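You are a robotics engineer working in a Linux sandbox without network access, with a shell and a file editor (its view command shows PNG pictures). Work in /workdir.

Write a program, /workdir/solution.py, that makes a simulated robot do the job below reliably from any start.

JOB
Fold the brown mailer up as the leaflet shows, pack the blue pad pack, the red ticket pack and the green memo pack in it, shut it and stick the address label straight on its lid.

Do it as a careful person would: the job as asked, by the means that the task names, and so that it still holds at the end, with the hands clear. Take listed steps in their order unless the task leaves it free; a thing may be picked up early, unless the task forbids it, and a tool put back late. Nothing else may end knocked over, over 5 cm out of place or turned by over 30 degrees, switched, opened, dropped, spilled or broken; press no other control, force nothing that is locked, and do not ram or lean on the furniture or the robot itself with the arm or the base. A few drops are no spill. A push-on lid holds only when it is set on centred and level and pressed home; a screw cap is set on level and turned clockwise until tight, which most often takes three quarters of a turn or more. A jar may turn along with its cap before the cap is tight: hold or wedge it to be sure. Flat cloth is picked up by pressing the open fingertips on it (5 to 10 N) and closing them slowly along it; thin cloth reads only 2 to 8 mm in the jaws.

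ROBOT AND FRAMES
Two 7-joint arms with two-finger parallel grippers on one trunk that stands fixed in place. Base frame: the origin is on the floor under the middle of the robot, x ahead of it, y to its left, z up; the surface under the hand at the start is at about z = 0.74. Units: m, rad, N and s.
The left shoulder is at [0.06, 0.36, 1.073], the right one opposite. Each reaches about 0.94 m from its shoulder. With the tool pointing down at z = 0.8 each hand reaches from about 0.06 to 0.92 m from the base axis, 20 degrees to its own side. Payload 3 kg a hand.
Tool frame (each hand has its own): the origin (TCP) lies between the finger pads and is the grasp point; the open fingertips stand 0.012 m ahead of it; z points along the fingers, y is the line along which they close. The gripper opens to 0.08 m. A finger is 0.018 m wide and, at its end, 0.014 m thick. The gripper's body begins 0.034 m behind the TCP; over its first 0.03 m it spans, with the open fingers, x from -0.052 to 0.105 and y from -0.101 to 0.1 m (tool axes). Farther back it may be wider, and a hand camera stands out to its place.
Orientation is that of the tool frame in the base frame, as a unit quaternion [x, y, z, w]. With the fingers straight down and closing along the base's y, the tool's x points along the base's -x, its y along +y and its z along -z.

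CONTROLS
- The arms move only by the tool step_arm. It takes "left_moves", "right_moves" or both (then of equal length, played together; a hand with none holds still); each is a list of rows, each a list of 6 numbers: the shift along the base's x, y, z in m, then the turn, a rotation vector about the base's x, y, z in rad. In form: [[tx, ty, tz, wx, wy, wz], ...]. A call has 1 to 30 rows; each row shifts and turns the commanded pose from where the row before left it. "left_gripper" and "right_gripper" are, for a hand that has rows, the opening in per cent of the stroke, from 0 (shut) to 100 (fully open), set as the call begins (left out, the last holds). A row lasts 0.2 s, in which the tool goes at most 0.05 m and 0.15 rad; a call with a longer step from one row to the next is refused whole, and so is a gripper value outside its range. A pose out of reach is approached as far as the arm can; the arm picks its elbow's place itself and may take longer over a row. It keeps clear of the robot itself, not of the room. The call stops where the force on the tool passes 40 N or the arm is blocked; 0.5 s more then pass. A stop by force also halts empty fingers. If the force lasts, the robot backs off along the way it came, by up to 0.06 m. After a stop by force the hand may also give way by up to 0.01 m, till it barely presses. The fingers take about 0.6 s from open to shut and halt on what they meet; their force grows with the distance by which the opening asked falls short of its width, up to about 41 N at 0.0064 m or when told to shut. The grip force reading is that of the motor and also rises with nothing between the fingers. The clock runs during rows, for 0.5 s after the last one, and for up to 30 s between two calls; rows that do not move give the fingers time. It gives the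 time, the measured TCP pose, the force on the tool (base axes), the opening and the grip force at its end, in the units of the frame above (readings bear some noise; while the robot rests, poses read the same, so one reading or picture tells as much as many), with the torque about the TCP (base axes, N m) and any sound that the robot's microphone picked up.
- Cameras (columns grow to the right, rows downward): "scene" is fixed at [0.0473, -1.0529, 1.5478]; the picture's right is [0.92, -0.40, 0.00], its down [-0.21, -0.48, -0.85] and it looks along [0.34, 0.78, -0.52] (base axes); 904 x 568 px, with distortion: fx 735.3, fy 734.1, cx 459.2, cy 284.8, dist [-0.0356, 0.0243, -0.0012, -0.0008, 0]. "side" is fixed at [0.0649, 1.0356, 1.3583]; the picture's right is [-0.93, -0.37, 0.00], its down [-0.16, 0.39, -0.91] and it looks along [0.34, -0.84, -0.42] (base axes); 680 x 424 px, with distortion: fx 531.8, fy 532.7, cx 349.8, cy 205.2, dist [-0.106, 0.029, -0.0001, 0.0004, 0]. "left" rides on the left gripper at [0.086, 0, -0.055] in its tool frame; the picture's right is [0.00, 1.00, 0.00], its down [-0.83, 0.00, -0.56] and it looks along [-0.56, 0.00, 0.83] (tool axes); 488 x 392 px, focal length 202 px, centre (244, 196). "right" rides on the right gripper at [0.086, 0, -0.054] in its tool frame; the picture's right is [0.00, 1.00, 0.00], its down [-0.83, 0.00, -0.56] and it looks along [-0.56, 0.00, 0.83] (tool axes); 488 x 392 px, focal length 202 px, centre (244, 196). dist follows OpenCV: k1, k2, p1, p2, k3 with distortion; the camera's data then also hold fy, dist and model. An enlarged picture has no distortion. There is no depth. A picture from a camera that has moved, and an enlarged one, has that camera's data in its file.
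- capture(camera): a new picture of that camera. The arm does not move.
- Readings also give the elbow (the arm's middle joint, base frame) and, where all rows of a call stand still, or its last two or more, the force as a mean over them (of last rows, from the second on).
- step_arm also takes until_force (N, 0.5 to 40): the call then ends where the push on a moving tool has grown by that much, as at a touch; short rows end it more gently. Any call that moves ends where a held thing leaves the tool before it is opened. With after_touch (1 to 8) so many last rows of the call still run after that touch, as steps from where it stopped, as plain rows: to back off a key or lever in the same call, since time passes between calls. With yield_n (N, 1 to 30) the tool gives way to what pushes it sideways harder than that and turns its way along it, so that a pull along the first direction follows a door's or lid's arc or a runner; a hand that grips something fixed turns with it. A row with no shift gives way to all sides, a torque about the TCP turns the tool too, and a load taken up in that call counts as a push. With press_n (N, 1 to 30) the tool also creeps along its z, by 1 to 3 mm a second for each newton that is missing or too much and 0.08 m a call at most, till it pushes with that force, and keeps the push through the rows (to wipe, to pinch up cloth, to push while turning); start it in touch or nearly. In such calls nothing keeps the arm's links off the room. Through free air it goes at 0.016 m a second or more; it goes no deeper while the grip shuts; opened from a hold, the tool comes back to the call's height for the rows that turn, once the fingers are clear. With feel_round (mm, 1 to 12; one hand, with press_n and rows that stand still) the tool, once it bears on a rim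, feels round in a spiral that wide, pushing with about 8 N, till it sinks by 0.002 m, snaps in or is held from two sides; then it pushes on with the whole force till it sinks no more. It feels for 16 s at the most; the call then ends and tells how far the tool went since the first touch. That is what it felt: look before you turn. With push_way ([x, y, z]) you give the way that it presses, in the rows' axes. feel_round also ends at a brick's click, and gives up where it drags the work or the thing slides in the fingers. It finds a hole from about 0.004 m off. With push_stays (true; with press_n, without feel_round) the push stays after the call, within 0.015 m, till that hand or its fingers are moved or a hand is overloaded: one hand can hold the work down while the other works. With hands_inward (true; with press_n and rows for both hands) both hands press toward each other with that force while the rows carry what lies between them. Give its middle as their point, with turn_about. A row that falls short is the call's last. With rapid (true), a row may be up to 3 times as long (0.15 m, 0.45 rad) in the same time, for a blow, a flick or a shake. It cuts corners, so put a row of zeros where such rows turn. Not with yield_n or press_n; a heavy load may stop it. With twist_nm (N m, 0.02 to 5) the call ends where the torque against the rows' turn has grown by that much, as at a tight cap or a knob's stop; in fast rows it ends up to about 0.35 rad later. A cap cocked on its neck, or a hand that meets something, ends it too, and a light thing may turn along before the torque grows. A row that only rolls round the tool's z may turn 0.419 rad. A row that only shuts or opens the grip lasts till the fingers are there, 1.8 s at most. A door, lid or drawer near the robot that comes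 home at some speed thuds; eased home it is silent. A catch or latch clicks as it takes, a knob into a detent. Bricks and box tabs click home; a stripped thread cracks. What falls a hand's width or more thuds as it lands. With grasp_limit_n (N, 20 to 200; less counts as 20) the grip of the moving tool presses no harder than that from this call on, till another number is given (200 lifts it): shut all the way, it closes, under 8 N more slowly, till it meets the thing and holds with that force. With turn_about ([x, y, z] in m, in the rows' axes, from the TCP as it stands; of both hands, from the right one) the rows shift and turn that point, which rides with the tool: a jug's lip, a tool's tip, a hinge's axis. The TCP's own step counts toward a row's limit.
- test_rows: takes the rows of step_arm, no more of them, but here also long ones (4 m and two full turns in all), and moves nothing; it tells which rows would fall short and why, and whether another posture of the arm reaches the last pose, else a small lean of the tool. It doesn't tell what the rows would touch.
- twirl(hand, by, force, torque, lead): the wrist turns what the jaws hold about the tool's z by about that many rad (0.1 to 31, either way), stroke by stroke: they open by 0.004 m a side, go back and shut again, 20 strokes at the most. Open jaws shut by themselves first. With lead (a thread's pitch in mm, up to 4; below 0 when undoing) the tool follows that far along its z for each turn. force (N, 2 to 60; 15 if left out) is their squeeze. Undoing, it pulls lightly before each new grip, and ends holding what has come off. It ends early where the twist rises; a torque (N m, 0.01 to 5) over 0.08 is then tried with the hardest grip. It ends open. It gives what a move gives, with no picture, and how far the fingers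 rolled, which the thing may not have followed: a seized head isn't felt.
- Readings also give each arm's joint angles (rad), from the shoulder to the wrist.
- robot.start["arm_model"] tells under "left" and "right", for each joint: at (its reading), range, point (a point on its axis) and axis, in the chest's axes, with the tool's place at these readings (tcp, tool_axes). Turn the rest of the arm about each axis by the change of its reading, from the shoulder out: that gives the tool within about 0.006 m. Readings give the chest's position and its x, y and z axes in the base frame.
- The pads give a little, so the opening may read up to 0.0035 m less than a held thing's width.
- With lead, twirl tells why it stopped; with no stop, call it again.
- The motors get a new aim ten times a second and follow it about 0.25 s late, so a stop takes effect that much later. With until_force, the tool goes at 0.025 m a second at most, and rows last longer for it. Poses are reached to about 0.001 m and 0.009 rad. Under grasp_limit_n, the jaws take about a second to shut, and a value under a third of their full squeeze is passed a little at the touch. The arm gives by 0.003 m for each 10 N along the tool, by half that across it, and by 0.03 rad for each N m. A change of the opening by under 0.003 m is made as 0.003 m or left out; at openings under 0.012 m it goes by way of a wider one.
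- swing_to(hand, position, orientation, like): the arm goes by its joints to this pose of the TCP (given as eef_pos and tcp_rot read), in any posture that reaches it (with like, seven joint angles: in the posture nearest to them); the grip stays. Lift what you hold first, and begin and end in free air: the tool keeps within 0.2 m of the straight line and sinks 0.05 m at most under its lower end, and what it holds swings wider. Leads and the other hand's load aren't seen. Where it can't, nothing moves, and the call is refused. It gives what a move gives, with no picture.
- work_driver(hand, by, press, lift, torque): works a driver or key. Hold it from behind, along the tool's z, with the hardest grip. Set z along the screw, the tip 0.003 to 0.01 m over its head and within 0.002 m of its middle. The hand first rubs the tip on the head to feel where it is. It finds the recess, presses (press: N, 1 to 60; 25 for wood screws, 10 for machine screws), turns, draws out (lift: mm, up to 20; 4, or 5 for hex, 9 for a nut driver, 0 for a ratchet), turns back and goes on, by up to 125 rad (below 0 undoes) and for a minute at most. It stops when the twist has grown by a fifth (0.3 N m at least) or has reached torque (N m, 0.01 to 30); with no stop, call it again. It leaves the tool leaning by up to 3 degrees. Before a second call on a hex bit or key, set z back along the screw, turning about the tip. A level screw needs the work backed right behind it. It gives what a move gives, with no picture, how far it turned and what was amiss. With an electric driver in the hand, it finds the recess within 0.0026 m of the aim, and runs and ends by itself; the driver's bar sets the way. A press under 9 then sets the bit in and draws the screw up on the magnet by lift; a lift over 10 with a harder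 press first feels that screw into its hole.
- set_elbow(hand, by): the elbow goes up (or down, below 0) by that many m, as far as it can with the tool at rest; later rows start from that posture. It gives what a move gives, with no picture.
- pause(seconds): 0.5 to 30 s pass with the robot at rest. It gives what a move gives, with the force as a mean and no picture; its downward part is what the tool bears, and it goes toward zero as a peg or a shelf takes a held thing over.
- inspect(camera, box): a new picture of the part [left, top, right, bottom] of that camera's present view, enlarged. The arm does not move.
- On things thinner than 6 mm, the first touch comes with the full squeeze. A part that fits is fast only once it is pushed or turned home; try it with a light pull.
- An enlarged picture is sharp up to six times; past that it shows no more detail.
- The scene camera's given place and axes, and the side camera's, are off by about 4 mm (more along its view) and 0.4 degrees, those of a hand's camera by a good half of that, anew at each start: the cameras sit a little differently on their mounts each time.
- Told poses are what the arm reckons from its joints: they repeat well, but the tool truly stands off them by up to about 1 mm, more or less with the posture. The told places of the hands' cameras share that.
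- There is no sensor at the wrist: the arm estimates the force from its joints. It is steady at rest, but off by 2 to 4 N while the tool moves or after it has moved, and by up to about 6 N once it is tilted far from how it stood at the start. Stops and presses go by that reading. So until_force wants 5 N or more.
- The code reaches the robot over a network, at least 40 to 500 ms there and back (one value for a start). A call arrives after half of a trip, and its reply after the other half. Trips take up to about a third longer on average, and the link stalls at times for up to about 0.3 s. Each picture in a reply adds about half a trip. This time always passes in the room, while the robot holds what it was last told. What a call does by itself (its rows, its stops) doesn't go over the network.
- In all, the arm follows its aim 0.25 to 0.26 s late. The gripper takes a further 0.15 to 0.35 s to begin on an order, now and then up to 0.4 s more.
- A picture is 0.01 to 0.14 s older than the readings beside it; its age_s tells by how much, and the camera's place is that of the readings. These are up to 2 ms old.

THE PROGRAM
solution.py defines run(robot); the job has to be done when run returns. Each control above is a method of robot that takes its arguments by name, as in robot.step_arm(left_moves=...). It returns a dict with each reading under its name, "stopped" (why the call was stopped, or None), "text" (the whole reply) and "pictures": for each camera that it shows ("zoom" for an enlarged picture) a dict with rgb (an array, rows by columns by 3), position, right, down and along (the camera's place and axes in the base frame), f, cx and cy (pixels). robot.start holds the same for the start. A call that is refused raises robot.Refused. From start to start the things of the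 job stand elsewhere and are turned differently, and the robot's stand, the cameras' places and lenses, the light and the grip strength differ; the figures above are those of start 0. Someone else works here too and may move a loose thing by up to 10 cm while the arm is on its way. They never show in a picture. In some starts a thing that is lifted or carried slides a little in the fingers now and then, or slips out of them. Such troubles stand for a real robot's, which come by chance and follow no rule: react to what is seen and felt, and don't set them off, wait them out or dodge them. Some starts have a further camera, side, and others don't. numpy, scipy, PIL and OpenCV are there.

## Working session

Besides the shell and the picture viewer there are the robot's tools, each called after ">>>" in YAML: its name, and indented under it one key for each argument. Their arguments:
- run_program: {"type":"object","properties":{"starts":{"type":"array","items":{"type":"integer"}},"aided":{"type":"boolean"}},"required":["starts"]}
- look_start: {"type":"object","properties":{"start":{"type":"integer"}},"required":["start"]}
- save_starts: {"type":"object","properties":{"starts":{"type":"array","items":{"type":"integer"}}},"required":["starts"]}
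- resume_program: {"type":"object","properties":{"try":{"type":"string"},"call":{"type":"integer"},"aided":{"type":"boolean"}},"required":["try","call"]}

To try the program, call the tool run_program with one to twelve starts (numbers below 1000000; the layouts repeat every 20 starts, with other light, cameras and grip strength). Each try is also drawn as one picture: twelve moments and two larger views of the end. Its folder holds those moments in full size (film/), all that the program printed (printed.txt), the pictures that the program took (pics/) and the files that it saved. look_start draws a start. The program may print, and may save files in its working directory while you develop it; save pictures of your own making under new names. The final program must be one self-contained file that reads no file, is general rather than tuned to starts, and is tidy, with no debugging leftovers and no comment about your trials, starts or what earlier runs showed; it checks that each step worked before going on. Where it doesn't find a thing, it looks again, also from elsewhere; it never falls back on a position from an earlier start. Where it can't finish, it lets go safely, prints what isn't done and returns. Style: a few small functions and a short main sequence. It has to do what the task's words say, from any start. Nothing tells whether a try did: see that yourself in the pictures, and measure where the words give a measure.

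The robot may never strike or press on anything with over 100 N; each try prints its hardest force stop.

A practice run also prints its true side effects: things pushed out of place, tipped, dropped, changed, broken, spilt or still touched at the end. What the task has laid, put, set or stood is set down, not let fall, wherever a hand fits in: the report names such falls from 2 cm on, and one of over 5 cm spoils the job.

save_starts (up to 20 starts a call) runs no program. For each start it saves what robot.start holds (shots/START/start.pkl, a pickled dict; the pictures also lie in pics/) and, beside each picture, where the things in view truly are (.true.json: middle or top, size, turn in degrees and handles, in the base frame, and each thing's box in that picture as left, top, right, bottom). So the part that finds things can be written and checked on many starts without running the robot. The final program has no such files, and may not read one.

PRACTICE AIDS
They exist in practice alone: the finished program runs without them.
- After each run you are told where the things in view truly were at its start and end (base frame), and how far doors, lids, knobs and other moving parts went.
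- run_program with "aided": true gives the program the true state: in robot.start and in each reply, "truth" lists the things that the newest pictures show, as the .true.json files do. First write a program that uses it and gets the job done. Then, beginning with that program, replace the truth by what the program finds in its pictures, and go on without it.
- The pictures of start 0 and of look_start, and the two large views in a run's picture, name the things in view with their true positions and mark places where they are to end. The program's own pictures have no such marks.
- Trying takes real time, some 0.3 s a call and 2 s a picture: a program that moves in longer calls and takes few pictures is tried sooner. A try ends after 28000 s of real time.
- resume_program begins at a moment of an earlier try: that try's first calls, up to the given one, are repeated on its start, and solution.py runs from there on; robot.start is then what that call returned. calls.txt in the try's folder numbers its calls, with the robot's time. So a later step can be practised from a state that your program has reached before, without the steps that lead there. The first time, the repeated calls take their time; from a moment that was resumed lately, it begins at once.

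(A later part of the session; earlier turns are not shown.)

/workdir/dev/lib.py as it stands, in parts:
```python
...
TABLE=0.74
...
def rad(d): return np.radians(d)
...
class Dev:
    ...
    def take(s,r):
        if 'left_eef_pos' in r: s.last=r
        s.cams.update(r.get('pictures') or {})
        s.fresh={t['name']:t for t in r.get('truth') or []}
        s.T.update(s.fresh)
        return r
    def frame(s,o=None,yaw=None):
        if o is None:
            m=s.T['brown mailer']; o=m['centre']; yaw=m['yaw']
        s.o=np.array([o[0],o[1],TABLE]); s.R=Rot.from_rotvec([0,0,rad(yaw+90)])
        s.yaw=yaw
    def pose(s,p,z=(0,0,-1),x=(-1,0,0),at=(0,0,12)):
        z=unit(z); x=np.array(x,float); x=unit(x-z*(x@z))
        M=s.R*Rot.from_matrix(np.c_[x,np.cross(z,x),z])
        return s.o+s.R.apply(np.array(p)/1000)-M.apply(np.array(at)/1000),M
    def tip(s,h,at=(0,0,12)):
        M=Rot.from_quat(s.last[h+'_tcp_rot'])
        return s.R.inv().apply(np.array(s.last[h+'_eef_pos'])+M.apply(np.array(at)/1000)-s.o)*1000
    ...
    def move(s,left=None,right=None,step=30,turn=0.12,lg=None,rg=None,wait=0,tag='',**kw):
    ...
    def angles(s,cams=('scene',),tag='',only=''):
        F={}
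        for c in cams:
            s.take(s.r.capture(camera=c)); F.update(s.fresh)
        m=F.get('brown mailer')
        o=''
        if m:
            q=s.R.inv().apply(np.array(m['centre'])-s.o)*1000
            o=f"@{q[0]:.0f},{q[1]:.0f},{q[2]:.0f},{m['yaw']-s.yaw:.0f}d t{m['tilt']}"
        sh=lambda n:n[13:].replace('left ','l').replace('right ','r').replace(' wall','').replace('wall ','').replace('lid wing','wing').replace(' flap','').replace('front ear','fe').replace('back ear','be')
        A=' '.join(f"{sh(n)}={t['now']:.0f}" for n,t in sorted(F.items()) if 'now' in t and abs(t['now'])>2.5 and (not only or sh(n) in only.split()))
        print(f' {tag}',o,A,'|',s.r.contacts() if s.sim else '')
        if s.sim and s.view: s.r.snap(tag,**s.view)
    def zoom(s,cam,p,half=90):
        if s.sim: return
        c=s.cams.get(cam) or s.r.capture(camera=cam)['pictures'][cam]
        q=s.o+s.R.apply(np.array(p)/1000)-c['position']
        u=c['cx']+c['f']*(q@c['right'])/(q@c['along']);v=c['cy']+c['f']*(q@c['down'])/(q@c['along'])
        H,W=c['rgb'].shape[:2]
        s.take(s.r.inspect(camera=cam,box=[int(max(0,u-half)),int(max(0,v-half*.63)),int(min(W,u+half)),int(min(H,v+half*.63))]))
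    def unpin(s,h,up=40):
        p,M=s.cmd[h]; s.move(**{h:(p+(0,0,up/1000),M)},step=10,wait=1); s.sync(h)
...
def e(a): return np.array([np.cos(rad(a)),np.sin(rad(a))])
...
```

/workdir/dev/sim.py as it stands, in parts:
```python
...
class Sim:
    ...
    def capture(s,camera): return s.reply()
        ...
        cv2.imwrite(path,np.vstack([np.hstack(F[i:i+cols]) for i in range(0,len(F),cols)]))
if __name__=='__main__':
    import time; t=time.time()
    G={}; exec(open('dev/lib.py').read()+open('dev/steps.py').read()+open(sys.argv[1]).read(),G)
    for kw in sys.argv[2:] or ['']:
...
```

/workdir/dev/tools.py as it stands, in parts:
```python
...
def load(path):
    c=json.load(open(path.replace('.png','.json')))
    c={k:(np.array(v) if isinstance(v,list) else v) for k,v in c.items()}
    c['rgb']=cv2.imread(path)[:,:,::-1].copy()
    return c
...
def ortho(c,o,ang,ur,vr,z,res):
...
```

View /workdir/start0/pics/000_scene.png

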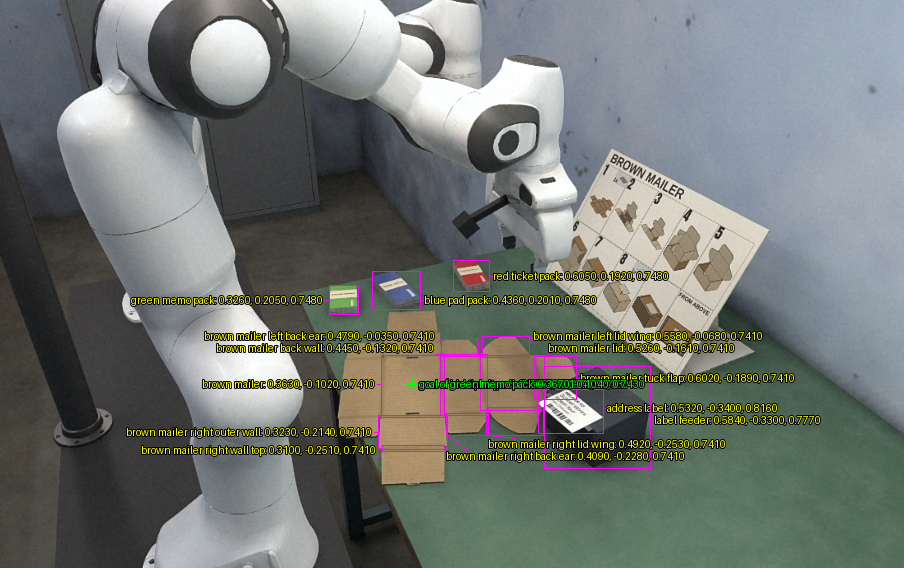

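```bash
cd /workdir; ls pics runs; ls runs/00*/pics | head -60; cat shots/0/pics/000_scene.true.json | head -c 3500
```

```text
pics:
sim.png

runs:
002_start8
003_start8
004_start18
005_start18
006_start18
007_start18
008_start18
009_start10
010_start10
011_start18
012_start10
013_start0
014_start10
015_start10
016_start10
017_start10
018_start10
019_start10
020_start10
021_start10
runs/002_start8/pics:
000_left.json
000_left.png
000_right.json
000_right.png
000_scene.json
000_scene.png
000_side.json
000_side.png
003_right.json
003_right.png
004_zoom.json
004_zoom.png
007_zoom.json
007_zoom.png
008_zoom.json
008_zoom.png
009_zoom.json
009_zoom.png
010_zoom.json
010_zoom.png
011_zoom.json
011_zoom.png
012_right.json
012_right.png
013_zoom.json
013_zoom.png
014_zoom.json
014_zoom.png
015_zoom.json
015_zoom.png
016_zoom.json
016_zoom.png
017_zoom.json
017_zoom.png

runs/003_start8/pics:
000_left.json
000_left.png
000_right.json
000_right.png
000_scene.json
000_scene.png
000_side.json
000_side.png
004_zoom.json
004_zoom.png
005_zoom.json
005_zoom.png
007_zoom.json
007_zoom.png
008_zoom.json
008_zoom.png
011_zoom.json
011_zoom.png
012_zoom.json
012_zoom.png

runs/004_start18/pics:
000_left.json
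{"time_s": 0.0, "things": [{"name": "brown mailer", "centre": [0.363, -0.102, 0.741], "size": [0.166, 0.103, 0.003], "yaw": -110.0, "tilt": 0, "foot_top_z": [0.74, 0.743], "box": [381, 355, 444, 417]}, {"name": "blue pad pack", "centre": [0.436, 0.201, 0.748], "size": [0.12, 0.052, 0.016], "yaw": 97.0, "tilt": 0, "foot_top_z": [0.74, 0.756], "box": [372, 271, 420, 309]}, {"name": "brown mailer inside", "top": [0.367, -0.104, 0.743], "size": [0.122, 0.076], "yaw": -110.0}, {"name": "red ticket pack", "centre": [0.605, 0.192, 0.748], "size": [0.1, 0.05, 0.016], "yaw": 84.0, "tilt": 0, "foot_top_z": [0.74, 0.756], "box": [453, 260, 489, 291]}, {"name": "green memo pack", "centre": [0.326, 0.205, 0.748], "size": [0.085, 0.055, 0.016], "yaw": 75.0, "tilt": 0, "foot_top_z": [0.74, 0.756], "box": [329, 285, 358, 314]}, {"name": "address label", "centre": [0.532, -0.34, 0.816], "size": [0.08, 0.06, 0.0], "yaw": -80.0, "tilt": 0, "foot_top_z": [0.815, 0.816], "box": [538, 389, 603, 433]}, {"name": "label feeder", "centre": [0.584, -0.33, 0.777], "size": [0.12, 0.118, 0.075], "yaw": -80.0, "tilt": 0, "foot_top_z": [0.74, 0.815], "box": [544, 366, 650, 468]}, {"name": "brown mailer right lid wing", "centre": [0.492, -0.253, 0.741], "handles": [[0.491, -0.282, 0.741]], "moves": "turns", "axis": [-0.94, 0.34, 0.0], "pivot": [0.5, -0.228, 0.741], "now": 0.0, "shut_open": [90.0, 0.0], "box": [488, 407, 543, 435]}, {"name": "brown mailer lid", "centre": [0.526, -0.161, 0.741], "moves": "turns", "axis": [-0.34, -0.94, 0.0], "pivot": [0.479, -0.144, 0.741], "now": -0.0, "shut_open": [90.0, 0.0], "box": [480, 355, 544, 410]}, {"name": "brown mailer right back ear", "centre": [0.409, -0.228, 0.741], "handles": [[0.4, -0.242, 0.741]], "moves": "turns", "axis": [-0.94, 0.34, 0.0], "pivot": [0.419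, -0.207, 0.741], "now": 0.0, "shut_open": [90.0, 0.0], "box": [446, 413, 486, 435]}, {"name": "brown mailer tuck flap", "centre": [0.602, -0.189, 0.741], "handles": [[0.625, -0.197, 0.741]], "moves": "turns", "axis": [-0.34, -0.94, 0.0], "pivot": [0.572, -0.178, 0.741], "now": -0.0, "shut_open": [90.0, 0.0], "box": [534, 356, 576, 399]}, {"name": "brown mailer back wall", "centre": [0.445, -0.132, 0.741], "moves": "turns", "axis": [-0.34, -0.94, 0.0], "pivot": [0.412, -0.12, 0.741], "now": -0.0, "shut_open": [90.0, 0.0], "box": [440, 354, 487, 415]}, {"name": "brown mailer left lid wing", "centre": [0.558, -0.068, 0.741], "handles": [[0.576, -0.045, 0.741]], "moves": "turns", "axis": [0.94, -0.34, 0.0], "pivot": [0.549, -0.093, 0.741], "now": 0.0, "shut_open": [90.0, 0.0], "box": [482, 336, 529, 357]}, {"name": "brown mailer right outer wall", "centre": [0.323, -0.214, 0.741], "moves": "turns", "axis": [-0.94, 0.34, 0.0], "pivot": [0.335, -0.181, 0.741], "now": -0.0, "shut_open": [90.0, 0.0], "box": [378, 415, 447, 449]}, {"name": "brown mailer left back ear", "centre": [0.479, -0.035, 0.741], "handles": [[0.481, -0.018, 0.741]], "moves": "turns", "axis": [0.94, -0.34, 0.0], "pivot": [0.473, -0.057, 0.741], "now": 0.0, "shut_open": [90.0, 0.0], "box": [441, 339, 478, 356]}, {"name": "brown mailer right wall top", "centre": [0.31, -0.251, 0.741], "moves": "turns", "axis": [-0.94, 0.34, 0.0], "pivot": [0.311, -0.247, 0.741], "now": -0.0, "shut_open": [90.0, 0.0], "box": [382, 445, 444, 451]}]}
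```

```bash
cd /workdir; python -c "
import cv2,glob,numpy as np
fs=sorted(glob.glob('runs/002_start8/pics/*zoom.png'))
ims=[cv2.resize(cv2.imread(f),(300,240)) for f in fs]
for f,i in zip(fs,ims): cv2.putText(i,f[-12:-9],(3,14),0,.5,(0,0,255),1)
ims+=[ims[0]*0]*(-len(ims)%4)
cv2.imwrite('pics/a.png',np.vstack([np.hstack(ims[i:i+4]) for i in range(0,len(ims),4)]))
"
```

```text
(no output)
```

View /workdir/pics/a.png

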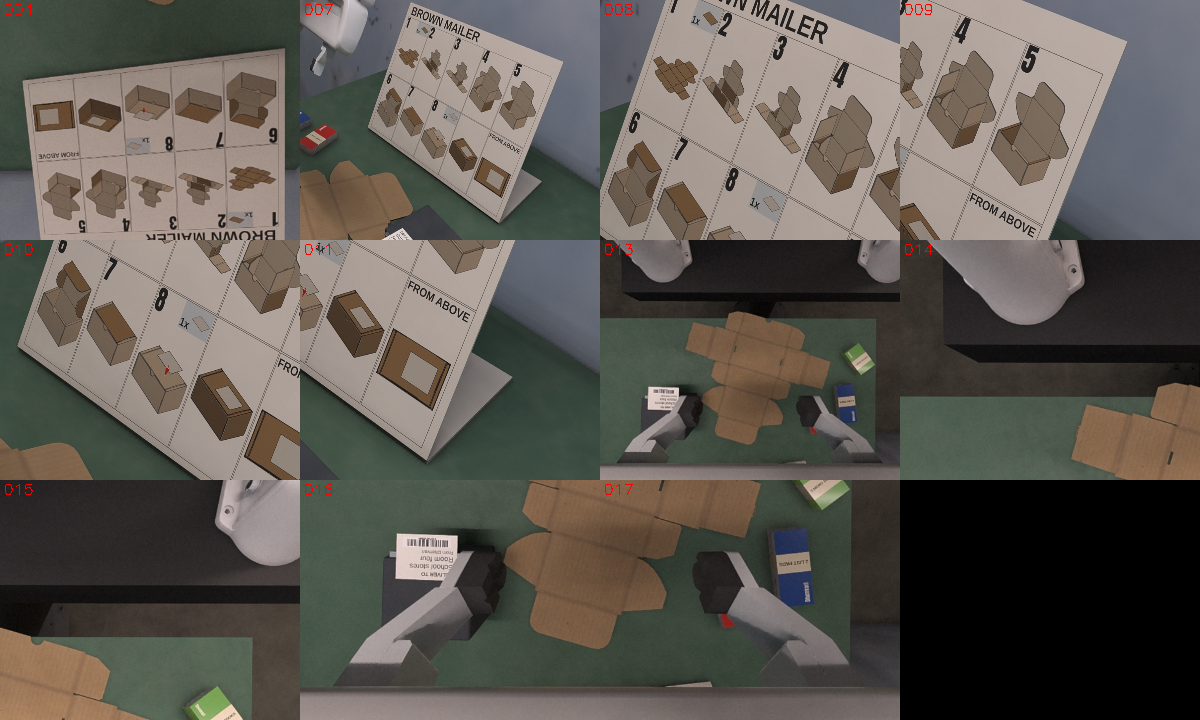

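```bash
cd /workdir; cat > dev/steps.py <<'EOF'
U,V,H=np.eye(3)
SIDE={'left':1,'right':-1}
OTHER={'left':'right','right':'left'}
def lean(out,deg):
    "finger direction whose top leans along out"
    return -H*np.cos(rad(deg))-out*np.sin(rad(deg))
def go(d,h,w,g=None,**kw):
    if g is not None: kw[h[0]+'g']=g/.8
    return d.move(**{h:w},**kw)
def travel(d,h,pose,g=None,height=200):
    "up, over, down"
    p,M=d.cmd[h]; q,N=pose; z=max(TABLE+height/1000,p[2],q[2])
    go(d,h,[(np.r_[p[:2],z],M),(np.r_[q[:2],z],N),pose],g,step=45,turn=.14)
def park(d,h,g=None):
    s=SIDE[h]; travel(d,h,d.pose((0,s*270,230),x=-U+s*V),g)
def pin(d,h,p,out,tilt,x,n=28):
    p=np.array(p,float); z=lean(out,tilt); at=(9*np.sign(out@x),0,12)
    travel(d,h,d.pose(p+30*H,z,x,at),72)
    go(d,h,d.pose(p+9*H,z,x,at),step=10)
    go(d,h,d.pose(p-3*H,z,x,at),until_force=6,step=2)
    go(d,h,d.cmd[h],wait=8,press_n=n,push_way=[0,0,-1],push_stays=True)
def edge_lift(d,h,out,across,crease,length,top,stalk,pre=4):
    """stalk=+1: camera outward"""
    at=(-9*stalk,0,12)
    def F(r,z,tilt): return d.pose(out*r+across+H*z,lean(out,-tilt),out*stalk,at)
    edge=crease+length
    travel(d,h,F(edge+9,30,2),0)
    go(d,h,F(edge+9,6,2),step=12)
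    z0=0.4
    go(d,h,[F(edge+9,z0+0.5,2),F(edge+6,z0+0.3,2)],step=2)
    go(d,h,F(edge-8,z0,2),step=2,until_force=5)
    r0=d.tip(h,at)@out
    print('  lift z0 %.1f edge err %.1f'%(z0,r0-edge))
    def arc(b,pre=pre):
        c=np.array([r0-length,z0+1.3])+(length-pre)*e(b)+1.3*e(b-90)
        return F(*c,b+2)
    go(d,h,[arc(0,pre-1)]+[arc(b) for b in range(2,top+1,2)],step=5,wait=1)
    d.angles(tag='lifted')
    go(d,h,[arc(b) for b in range(top-4,top//2-5,-4)]+[arc(top//2-5,-10),F(edge+10,30,0)],step=12)
def front_wall(d,h):
    v=SIDE[h]*35
    def F(b,r,tilt,z=12):
        c=np.array([51.6,1.5])+r*e(b)+1.5*e(b-90)
        return d.pose((-c[0],v,c[1]),lean(-U,tilt),-U,(-9,0,z))
    go(d,h,[F(8,80,0,4)],step=10)
    go(d,h,[F(8,68.5,0,4)]+[F(b,68.5,0,4) for b in range(11,40,4)],step=4); d.angles(tag='front 39')
    go(d,h,[F(b,69.5,0,4) for b in range(45,90,8)],step=8); d.angles(tag='front 85')
    for bs in ((95,105),(115,125,135),(141,),(147,)):
        go(d,h,[F(b,62,min(20,b-90)) for b in bs],step=6,wait=1,tag='' if d.sim or bs[0]<140 else 'x'); d.angles(tag=f'front {bs[-1]}')
    go(d,h,d.cmd[h],wait=50)
    go(d,h,[F(b,62,10) for b in (130,110,90,70)]+[F(60,70,10),F(70,130,10)],step=20); d.angles(tag='front off')
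def back_wall(d,h):
    s=-SIDE[h]
    def F(B,lid,t,along,tilt,z=12):
        c=np.array([51.6,1.5])+70.9*e(B)+99.9*e(B+lid)+along*e(B+lid+t)+1.5*e(B+lid+t-90)
        return d.pose((c[0],s*15,c[1]),lean(U,tilt),-U,(9,0,z))
    travel(d,h,F(0,0,15,75,0,50),0)
    go(d,h,F(0,0,15,71,0,2),step=12)
    path=[F(0,0,15,63,0,2),F(0,0,28,63,0,2)]+[F(B,5,30,63,0,2) for B in range(5,55,8)]
    go(d,h,path,step=12); d.angles(tag='back 53')
    for Bs in ((60,70,80,90),(100,110,120),(130,138)):
        go(d,h,[F(B,9,26,50,0) for B in Bs],step=12); d.angles(tag=f'back {Bs[-1]}')
    go(d,h,d.cmd[h],wait=50)
    go(d,h,[F(B,5,22,50,0) for B in (120,100,80)]+[F(65,0,19,50,0),F(65,0,19,100,0)],step=25); d.angles(tag='back off')
def prefold(d):
    for h in ('right','left'):
        o=OTHER[h]; s=SIDE[h]; park(d,h)
        pin(d,o,(0,-s*70,0),-s*V,24,-s*V)
        edge_lift(d,h,s*V,27*U,157.6,72.4,50,1)
        d.unpin(o); d.angles(tag='side'); d.frame()
def prefold2(d):
    park(d,'right'); pin(d,'left',(0,20,0),-U,10,-U)
    edge_lift(d,'right',U,-15*V,222.4,64.1,42,-1)
    park(d,'right'); d.unpin('left'); d.angles(tag='tuck'); d.frame()
def front(d):
    pin(d,'left',(45,15,0),U,36,-U)
    edge_lift(d,'right',-U,-35*V,51.6,70.8,28,1)
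    front_wall(d,'right')
    park(d,'right'); d.unpin('left'); d.angles(tag='front'); d.frame()
def back(d):
    pin(d,'left',(0,148,0),V,22,V)
    back_wall(d,'right')
    park(d,'right'); d.unpin('left'); d.angles(tag='back'); d.frame()
EOF
cat > dev/e1.py <<'EOF'
def run(robot):
    d=Dev(robot); d.frame()
    park(d,'left')
    prefold(d); prefold2(d)
    d.view=dict(centre=(50,0,90),views=((90,0),),scale=0.6)
    front(d); back(d)
EOF
python dev/sim.py dev/e1.py
```

```text
== 
  lift z0 0.4 edge err 0.1
 lifted @0,0,1,0d t0 rinner=43 rtop=8 | L.tip>base:16 R.tip>rinner:6
 side @0,0,1,0d t0 rinner=17 | L.tip>base:15 R.tip>rinner:5
  lift z0 0.4 edge err 0.1
 lifted @0,-0,1,0d t0 linner=43 ltop=8 rinner=17 | L.tip>linner:6 R.tip>base:15
 side @0,-0,1,0d t0 linner=17 rinner=17 | L.tip>linner:5 R.tip>base:15
  lift z0 0.4 edge err 0.1
 lifted @-1,0,1,-0d t0 linner=17 rinner=17 tuck=40 | L.tip>base:14 R.tip>tuckflap:12
 tuck @-1,0,1,-0d t0 linner=17 rinner=17 tuck=15 | L.tip>base:14 R.tip>tuckflap:5
  lift z0 0.4 edge err 0.1
 lifted @1,-0,1,0d t0 front=27 linner=17 rinner=17 tuck=15 | L.tip>base:14 R.tip>front:8
 front 39 @1,-0,1,0d t0 front=38 linner=17 rinner=17 tuck=15 | L.tip>base:14 R.tip>front:7
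 front 85 @1,-0,1,0d t0 front=84 linner=17 rinner=17 tuck=15 | L.tip>base:14 R.tip>front:6
 front 105 @1,-0,1,0d t0 front=103 linner=17 rinner=17 tuck=15 | L.tip>base:14 R.tip>front:3
 front 135 @1,-0,1,0d t0 front=134 linner=17 rinner=17 tuck=15 | L.tip>base:14 R.tip>front:3
 front 141 @1,-0,1,0d t0 front=138 lfe=-3 linner=17 rfe=-3 rinner=17 tuck=15 | L.tip>base:14 R.tip>front:8 base>lfrontear:39 base>rfrontear:39 lfrontear>louter:13 rfrontear>router:13
 front 147 @1,-0,1,0d t0 front=140 lfe=-6 linner=17 rfe=-6 rinner=17 tuck=15 | L.tip>base:14 R.tip>front:14 base>lfrontear:143 base>rfrontear:143 lfrontear>louter:16 rfrontear>router:16
 front off @1,-0,1,0d t0 front=70 linner=17 rinner=17 tuck=15 | L.tip>base:14 R.tip>front:15 base>lfrontear:143 base>rfrontear:143 lfrontear>louter:12 rfrontear>router:12
 front @1,-0,1,0d t0 front=70 linner=17 rinner=17 tuck=15 | L.tip>base:14
 back 53 @-0,0,1,-0d t0 back=50 front=70 linner=17 lid=10 rinner=17 tuck=28 | L.tip>louter:17 R.tip>tuckflap:3
 back 90 @-0,0,1,-0d t0 back=91 front=70 linner=17 lid=9 rinner=17 tuck=23 | L.tip>louter:18 R.tip>tuckflap:3
 back 120 @-1,-0,1,-0d t0 back=94 front=70 linner=17 lwing=-15 lid=40 rinner=17 tuck=31 | L.box>llidwing:4 L.tip>louter:19 R.tip>tuckflap:3
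 back 138 @-1,0,1,-0d t0 back=47 front=70 linner=17 lwing=-3 lid=21 rinner=17 tuck=15 | L.box>llidwing:5 L.tip>louter:19 R.tip>tuckflap:2
 back off @-1,0,1,-0d t0 back=47 front=70 linner=17 lwing=-3 lid=21 rinner=17 tuck=15 | L.tip>louter:17
 back @-1,0,1,-0d t0 back=47 front=70 linner=17 lwing=-3 lid=21 rinner=17 tuck=15 | L.tip>louter:17
took 30
```

```bash
cd /workdir; python - <<'EOF'
s=open('dev/steps.py').read()
s=s.replace("""    z0=0.4
""","""    go(d,h,F(edge+9,-4,2),step=1,until_force=5)
    z0=d.tip(h,at)[2]+0.4
""").replace("""    print('  lift z0 %.1f edge err %.1f'%(z0,r0-edge))""","""    print('  lift z0 %.1f z %.1f edge err %.1f'%(z0,d.tip(h,at)[2],r0-edge))""")
s=s.replace("pin(d,'left',(0,148,0),V,22,V)","pin(d,'left',(0,176,0),V,24,V)")
open('dev/steps.py','w').write(s)
s=open('dev/lib.py').read()
s=s.replace("""        for c in cams:
            s.take(s.r.capture(camera=c)); F.update(s.fresh)""","""        for c in cams:
            if c=='side' and not s.sim and 'side' not in s.cams: continue
            s.take(s.r.capture(camera=c)); F.update(s.fresh)""")
open('dev/lib.py','w').write(s)
EOF
cat > mk.sh <<'EOF'
cat dev/lib.py dev/steps.py dev/${1:-e1}.py > solution.py
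EOF
sh mk.sh; python -c "
import json
for k in range(20):
    t={x['name']:x for x in json.load(open(f'shots/{k}/pics/000_scene.true.json'))['things']}
    import glob
    for f in glob.glob(f'shots/{k}/pics/*.true.json'): t.update({x['name']:x for x in json.load(open(f))['things']})
    m=t['brown mailer']; print(k,m['centre'][:2],m['yaw']+90,len(glob.glob(f'shots/{k}/pics/*side.png')),end=' | ')
"
```

```text
0 [0.363, -0.102] -20.0 1 | 1 [0.408, -0.011] 2.0 1 | 2 [0.443, 0.019] -19.0 1 | 3 [0.373, -0.021] -5.0 1 | 4 [0.526, 0.002] 13.0 1 | 5 [0.409, 0.103] -4.0 1 | 6 [0.402, 0.108] -12.0 1 | 7 [0.492, -0.128] -1.0 1 | 8 [0.367, -0.053] -16.0 1 | 9 [0.481, 0.087] -33.0 1 | 10 [0.527, -0.008] -15.0 1 | 11 [0.502, -0.029] -18.0 1 | 12 [0.448, -0.084] 14.0 1 | 13 [0.482, -0.123] 0.0 1 | 14 [0.396, 0.057] 15.0 1 | 15 [0.445, -0.061] 21.0 1 | 16 [0.479, 0.109] -28.0 1 | 17 [0.378, -0.078] 13.0 1 | 18 [0.395, -0.028] -5.0 1 | 19 [0.503, 0.141] -16.0 1 | 
```

>>> run_program:
  starts: [10]
  aided: true

```text
start 10: the program ran to its end; ended at 318 s after 119 calls; force stops 2, the hardest at 43 N; side effects: none; picture: runs/022_start10/film.png
truly, at the start (base frame, m): brown mailer middle [0.527, -0.008, 0.741], turned -105.0 degrees; blue pad pack middle [0.729, 0.252, 0.748], turned 151.0 degrees; brown mailer inside top [0.531, -0.009, 0.743], turned -105.0 degrees; red ticket pack middle [0.733, 0.136, 0.748], turned 30.0 degrees; green memo pack middle [0.49, 0.24, 0.748], turned 83.0 degrees; address label middle [0.643, -0.294, 0.816], turned -89.0 degrees; brown mailer left inner wall middle [0.577, 0.181, 0.741], turned to -0.0 degrees (shut 90.0, open 0.0); brown mailer left wall top middle [0.567, 0.144, 0.741], turned to -0.0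 degrees (shut 90.0, open 0.0); label feeder middle [0.696, -0.293, 0.777], turned -89.0 degrees; brown mailer right back ear middle [0.583, -0.13, 0.741], turned to 0.0 degrees (shut 90.0, open 0.0); brown mailer right lid wing middle [0.667, -0.147, 0.741], turned to 0.0 degrees (shut 90.0, open 0.0); brown mailer right wall top middle [0.486, -0.161, 0.741], turned to -0.0 degrees (shut 90.0, open 0.0); brown mailer left outer wall middle [0.557, 0.107, 0.741], turned to -0.0 degrees (shut 90.0, open 0.0); brown mailer right inner wall middle [0.477, -0.198, 0.741], turned to -0.0 degrees (shut 90.0, open 0.0); brown mailer right outer wall middle [0.496, -0.123, 0.741], turned to -0.0 degrees (shut 90.0, open 0.0); brown mailer left front ear middle [0.47, 0.113, 0.741], turned to -0.0 degrees (shut 90.0, open 0.0)
truly, at the end (base frame, m): brown mailer middle [0.527, -0.009, 0.742], turned -105.0 degrees; blue pad pack middle [0.729, 0.252, 0.748], turned 151.0 degrees; brown mailer inside top [0.531, -0.01, 0.743], turned -105.0 degrees; red ticket pack middle [0.733, 0.136, 0.748], turned 30.0 degrees; green memo pack middle [0.49, 0.24, 0.748], turned 83.0 degrees; address label middle [0.643, -0.294, 0.816], turned -89.0 degrees; brown mailer left wall top middle [0.569, 0.144, 0.742], turned to -1.3 degrees (shut 90.0, open 0.0); brown mailer left inner wall middle [0.578, 0.18, 0.745], turned to 7.1 degrees (shut 90.0, open 0.0); brown mailer left outer wall middle [0.558, 0.106, 0.742], turned to 0.1 degrees (shut 90.0, open 0.0); brown mailer left front ear middle [0.472, 0.113, 0.742], turned to 0.0 degrees (shut 90.0, open 0.0); brown mailer left back ear middle [0.637, 0.068, 0.742], turned to 0.0 degrees (shut 90.0, open 0.0); brown mailer left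 lid wing middle [0.719, 0.041, 0.742], turned to 0.0 degrees (shut 90.0, open 0.0); brown mailer front wall middle [0.444, 0.014, 0.742], turned to 0.0 degrees (shut 90.0, open 0.0); brown mailer back wall middle [0.611, -0.032, 0.742], turned to -0.0 degrees (shut 90.0, open 0.0); brown mailer right inner wall middle [0.476, -0.196, 0.751], turned to 15.1 degrees (shut 90.0, open 0.0); brown mailer lid middle [0.694, -0.054, 0.742], turned to 0.0 degrees (shut 90.0, open 0.0)
truly, parts that move: brown mailer left inner wall turns from 90 (shut) to 0 (open) degrees: -0 at the start, -0 to 26.9 on the way, 7.1 at the end; brown mailer left wall top turns from 90 (shut) to 0 (open) degrees: -0 at the start, -3.7 to 14 on the way, -1.3 at the end; brown mailer right back ear turns from 90 (shut) to 0 (open) degrees: 0 at the start, 0 to 0 on the way, 0 at the end; brown mailer right lid wing turns from 90 (shut) to 0 (open) degrees: 0 at the start, 0 to 0.1 on the way, 0.1 at the end; brown mailer right wall top turns from 90 (shut) to 0 (open) degrees: -0 at the start, -0 to 11.5 on the way, 0.7 at the end; brown mailer left outer wall turns from 90 (shut) to 0 (open) degrees: -0 at the start, -0.2 to 0.2 on the way, 0.1 at the end; brown mailer right inner wall turns from 90 (shut) to 0 (open) degrees: -0 at the start, -0 to 36.2 on the way, 15.1 at the end; brown mailer right outer wall turns from 90 (shut) to 0 (open) degrees: -0 at the start, -0 to 0.1 on the way, 0 at the end
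rm can: row 1 (row 1: the arm would meet the other arm; short by 0.009 m and 0.0 rad)']
  SHORT ['right hand out of reach, approached as far as the arm can: row 1 (row 1: the arm would meet the other arm; short by 0.003 m and 0.0 rad)']
 front 39 @0,0,2,0d t0  | 
  SHORT ['right hand out of reach, approached as far as the arm can: row 1 (row 1: the arm would meet the other arm; short by 0.008 m and 0.0 rad)']
 front 85 @0,0,2,0d t0  | 
  SHORT ['right hand out of reach, approached as far as the arm can: row 1 (row 1: the arm would meet the other arm; short by 0.006 m and 0.0 rad)']
 front 105 @0,0,2,0d t0  | 
  SHORT ['right hand out of reach, approached as far as the arm can: row 1 (row 1: the arm would meet the other arm; short by 0.006 m and 0.017 rad)']
 front 135 @0,0,2,0d t0  | 
  SHORT ['right hand out of reach, approached as far as the arm can: row 1 (row 1: the arm would meet the other arm; short by 0.006 m and 0.017 rad)']
[252.2] x: R tip[154.  -36.8 162.9] err[0. 0. 0.] 0.0d F[ 9.2 -5.7 13.7] w0.0
 front 141 @0,0,2,0d t0  | 
  SHORT ['right hand out of reach, approached as far as the arm can: row 1 (row 1: the arm would meet the other arm; short by 0.006 m and 0.017 rad)']
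[253.3] x: R tip[154.  -36.8 162.9] err[0. 0. 0.] 0.0d F[ 9.2 -5.7 13.7] w0.0
 front 147 @0,0,2,0d t0  | 
  SHORT ['right hand out of reach, approached as far as the arm can: row 1 (row 1: the arm would meet the other arm; short by 0.019 m and 0.017 rad)']
 front off @0,0,2,0d t0  | 
  SHORT ['right hand out of reach, approached as far as the arm can: row 1 (row 1: the arm would meet the other arm; short by 0.033 m and 0.0 rad)']
 front @0,0,2,0d t0 tuck=13 | 
  SHORT ['left hand out of reach, approached as far as the arm can: row 2 (row 2: the arm would meet the other arm; short by 0.009 m and 0.0 rad)']
  SHORT ['right hand out of reach, approached as far as the arm can: row 5 (row 5: the arm is stretched; short by 0.029 m and 0.0 rad)']
  SHORT ['right hand out of reach, approached as far as the arm can: row 12 (row 12: the arm is stretched; short by 0.012 m and 0.0 rad)']
  SHORT ['right hand out of reach, approached as far as the arm can: row 4 (row 4: the arm is stretched; short by 0.012 m and 0.0 rad)']
 back 53 @0,0,2,0d t0 linner=4 ltop=-4 tuck=13 | 
 back 90 @0,0,2,0d t0 linner=4 ltop=-4 | 
 back 120 @0,0,2,0d t0 linner=4 ltop=-4 | 
 back 138 @0,0,2,0d t0 linner=4 ltop=-4 | 
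 back off @1,0,2,0d t0 linner=4 ltop=-4 tuck=13 | 
 back @0,0,2,0d t0 linner=7 rinner=15 |
```

```bash
cd /workdir; head -30 runs/022_start10/printed.txt | cut -c1-220; grep -n -i "stop" runs/022_start10/calls.txt | cut -c1-200| head; python -c "
import pickle,numpy as np
s=pickle.load(open('shots/0/start.pkl','rb'))
import json
print(json.dumps(s['arm_model']['left'],default=lambda a:np.round(a,4).tolist()))
"
```

```text
  lift z0 0.8 z 1.4 edge err 0.3
 lifted @0,0,1,0d t0 rinner=36 rtop=11 | 
 side @0,0,2,0d t0 rinner=15 | 
  lift z0 1.1 z 1.5 edge err 0.4
 lifted @1,0,1,0d t0 linner=27 ltop=14 rinner=15 | 
 side @1,-1,2,0d t0 linner=10 rinner=15 | 
  lift z0 0.7 z 1.6 edge err 0.1
 lifted @0,0,1,0d t0 tuck=13 | 
  SHORT ['right hand out of reach, approached as far as the arm can: row 5 (row 5: the arm is stretched; short by 0.011 m and 0.0 rad)']
  STOPPED stopped in row 2 (left hand): the force on the tool passed its limit at 40 N (the readings are from after the stop); the
 tuck @-1,-0,2,0d t0  | 
  SHORT ['left hand out of reach, approached as far as the arm can: row 10 (row 10: the arm would meet the other arm; short by 0.005 m and 0.14 rad)']
  SHORT ['left hand out of reach, approached as far as the arm can: row 1 (row 1: the arm would meet the other arm; short by 0.009 m and 0.017 rad)']
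  SHORT ['right hand out of reach, approached as far as the arm can: row 2 (row 2: the arm would meet the other arm; short by 0.015 m and 0.0 rad)']
  SHORT ['right hand out of reach, approached as far as the arm can: row 12 (row 12: the arm would meet the other arm; short by 0.006 m and 0.0 rad)']
  lift z0 158.7 z 158.6 edge err -285.2
 lifted @0,0,2,0d t0  | 
  SHORT ['right hand out of reach, approached as far as the arm can: row 4 (row 4: the arm would meet the other arm; short by 0.005 m and 0.07 rad)']
  SHORT ['right hand out of reach, approached as far as the arm can: row 1 (row 1: the arm would meet the other arm; short by 0.009 m and 0.0 rad)']
  SHORT ['right hand out of reach, approached as far as the arm can: row 1 (row 1: the arm would meet the other arm; short by 0.003 m and 0.0 rad)']
 front 39 @0,0,2,0d t0  | 
  SHORT ['right hand out of reach, approached as far as the arm can: row 1 (row 1: the arm would meet the other arm; short by 0.008 m and 0.0 rad)']
 front 85 @0,0,2,0d t0  | 
  SHORT ['right hand out of reach, approached as far as the arm can: row 1 (row 1: the arm would meet the other arm; short by 0.006 m and 0.0 rad)']
 front 105 @0,0,2,0d t0  | 
  SHORT ['right hand out of reach, approached as far as the arm can: row 1 (row 1: the arm would meet the other arm; short by 0.006 m and 0.017 rad)']
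 front 135 @0,0,2,0d t0  | 
  SHORT ['right hand out of reach, approached as far as the arm can: row 1 (row 1: the arm would meet the other arm; short by 0.006 m and 0.017 rad)']
[252.2] x: R tip[154.  -36.8 162.9] err[0. 0. 0.] 0.0d F[ 9.2 -5.7 13.7] w0.0
 front 141 @0,0,2,0d t0  | 
{"at": [0.15481, 0.03805, 0.10123, 2.13244, -0.00471, 0.97162, 0.25918], "range": [[-2.86234, 2.86234], [-1.72788, 1.72788], [-2.86234, 2.86234], [0.10472, 3.03687], [-2.86234, 2.86234], [-0.57596, 3.12414], [-3.64774, 2.07694]], "point": [[0.06, 0.36, 0.0], [0.06, 0.36, 0.0], [0.0719, 0.3581, 0.3158], [0.1516, 0.3373, 0.3126], [0.5032, 0.2447, 0.1641], [0.5032, 0.2447, 0.1641], [0.5883, 0.2222, 0.0571]], "axis": [[0.0, 0.0, -1.0], [0.1541, 0.9881, 0.0], [-0.0376, 0.0059, -0.9993], [0.2531, 0.9674, -0.0038], [-0.7982, 0.2111, 0.5642], [0.2557, 0.9668, 0.0], [0.0003, -0.0001, 1.0]], "slides": [false, false, false, false, false, false, false], "tcp": [0.5883, 0.2222, -0.0429], "tool_axes": [[-1.0, -0.0005, 0.0003], [-0.0005, 1.0, 0.0001], [-0.0003, 0.0001, -1.0]]}
```

```bash
cd /workdir
cat > dev/layouts.py <<'EOF'
import json,glob,pickle,sys,numpy as np,cv2
sys.path.insert(0,'dev'); from tools import *
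def truth(k):
    t={}
    for f in glob.glob(f'shots/{k}/pics/*.true.json'): t.update({x['name']:x for x in json.load(open(f))['things']})
    return t
if __name__=='__main__':
    tiles=[]
    for k in range(20):
        t=truth(k); m=t['brown mailer']; o=np.array(m['centre'][:2])
        acc=None
        for cam in ('scene','side','left','right'):
            c=load(f'shots/{k}/pics/000_{cam}.png'); im,ok=ortho(c,o,0,(-.22,.42),(-.45,.45),.74,.003)
            hsv=cv2.cvtColor(im,cv2.COLOR_RGB2HSV); good=ok&(hsv[...,1]>50)
            if acc is None: acc=im*ok[...,None]; have=good
            else: put=good&~have; acc[put]=im[put]; have|=good
        cv2.putText(acc,str(k),(3,14),0,.5,(255,255,0),1); tiles.append(acc[:,:,::-1])
    cv2.imwrite('pics/a.png',np.vstack([np.hstack(tiles[i:i+5]) for i in range(0,20,5)]))
EOF
python dev/layouts.py; python -c "
import pickle,numpy as np
s=pickle.load(open('shots/0/start.pkl','rb'))
print(s['arm_model']['right']['range'][6],s['arm_model']['right']['axis'][6])"
```

```text
[-3.64774, 2.07694] [-0.0001, -0.0006, -1.0]
```

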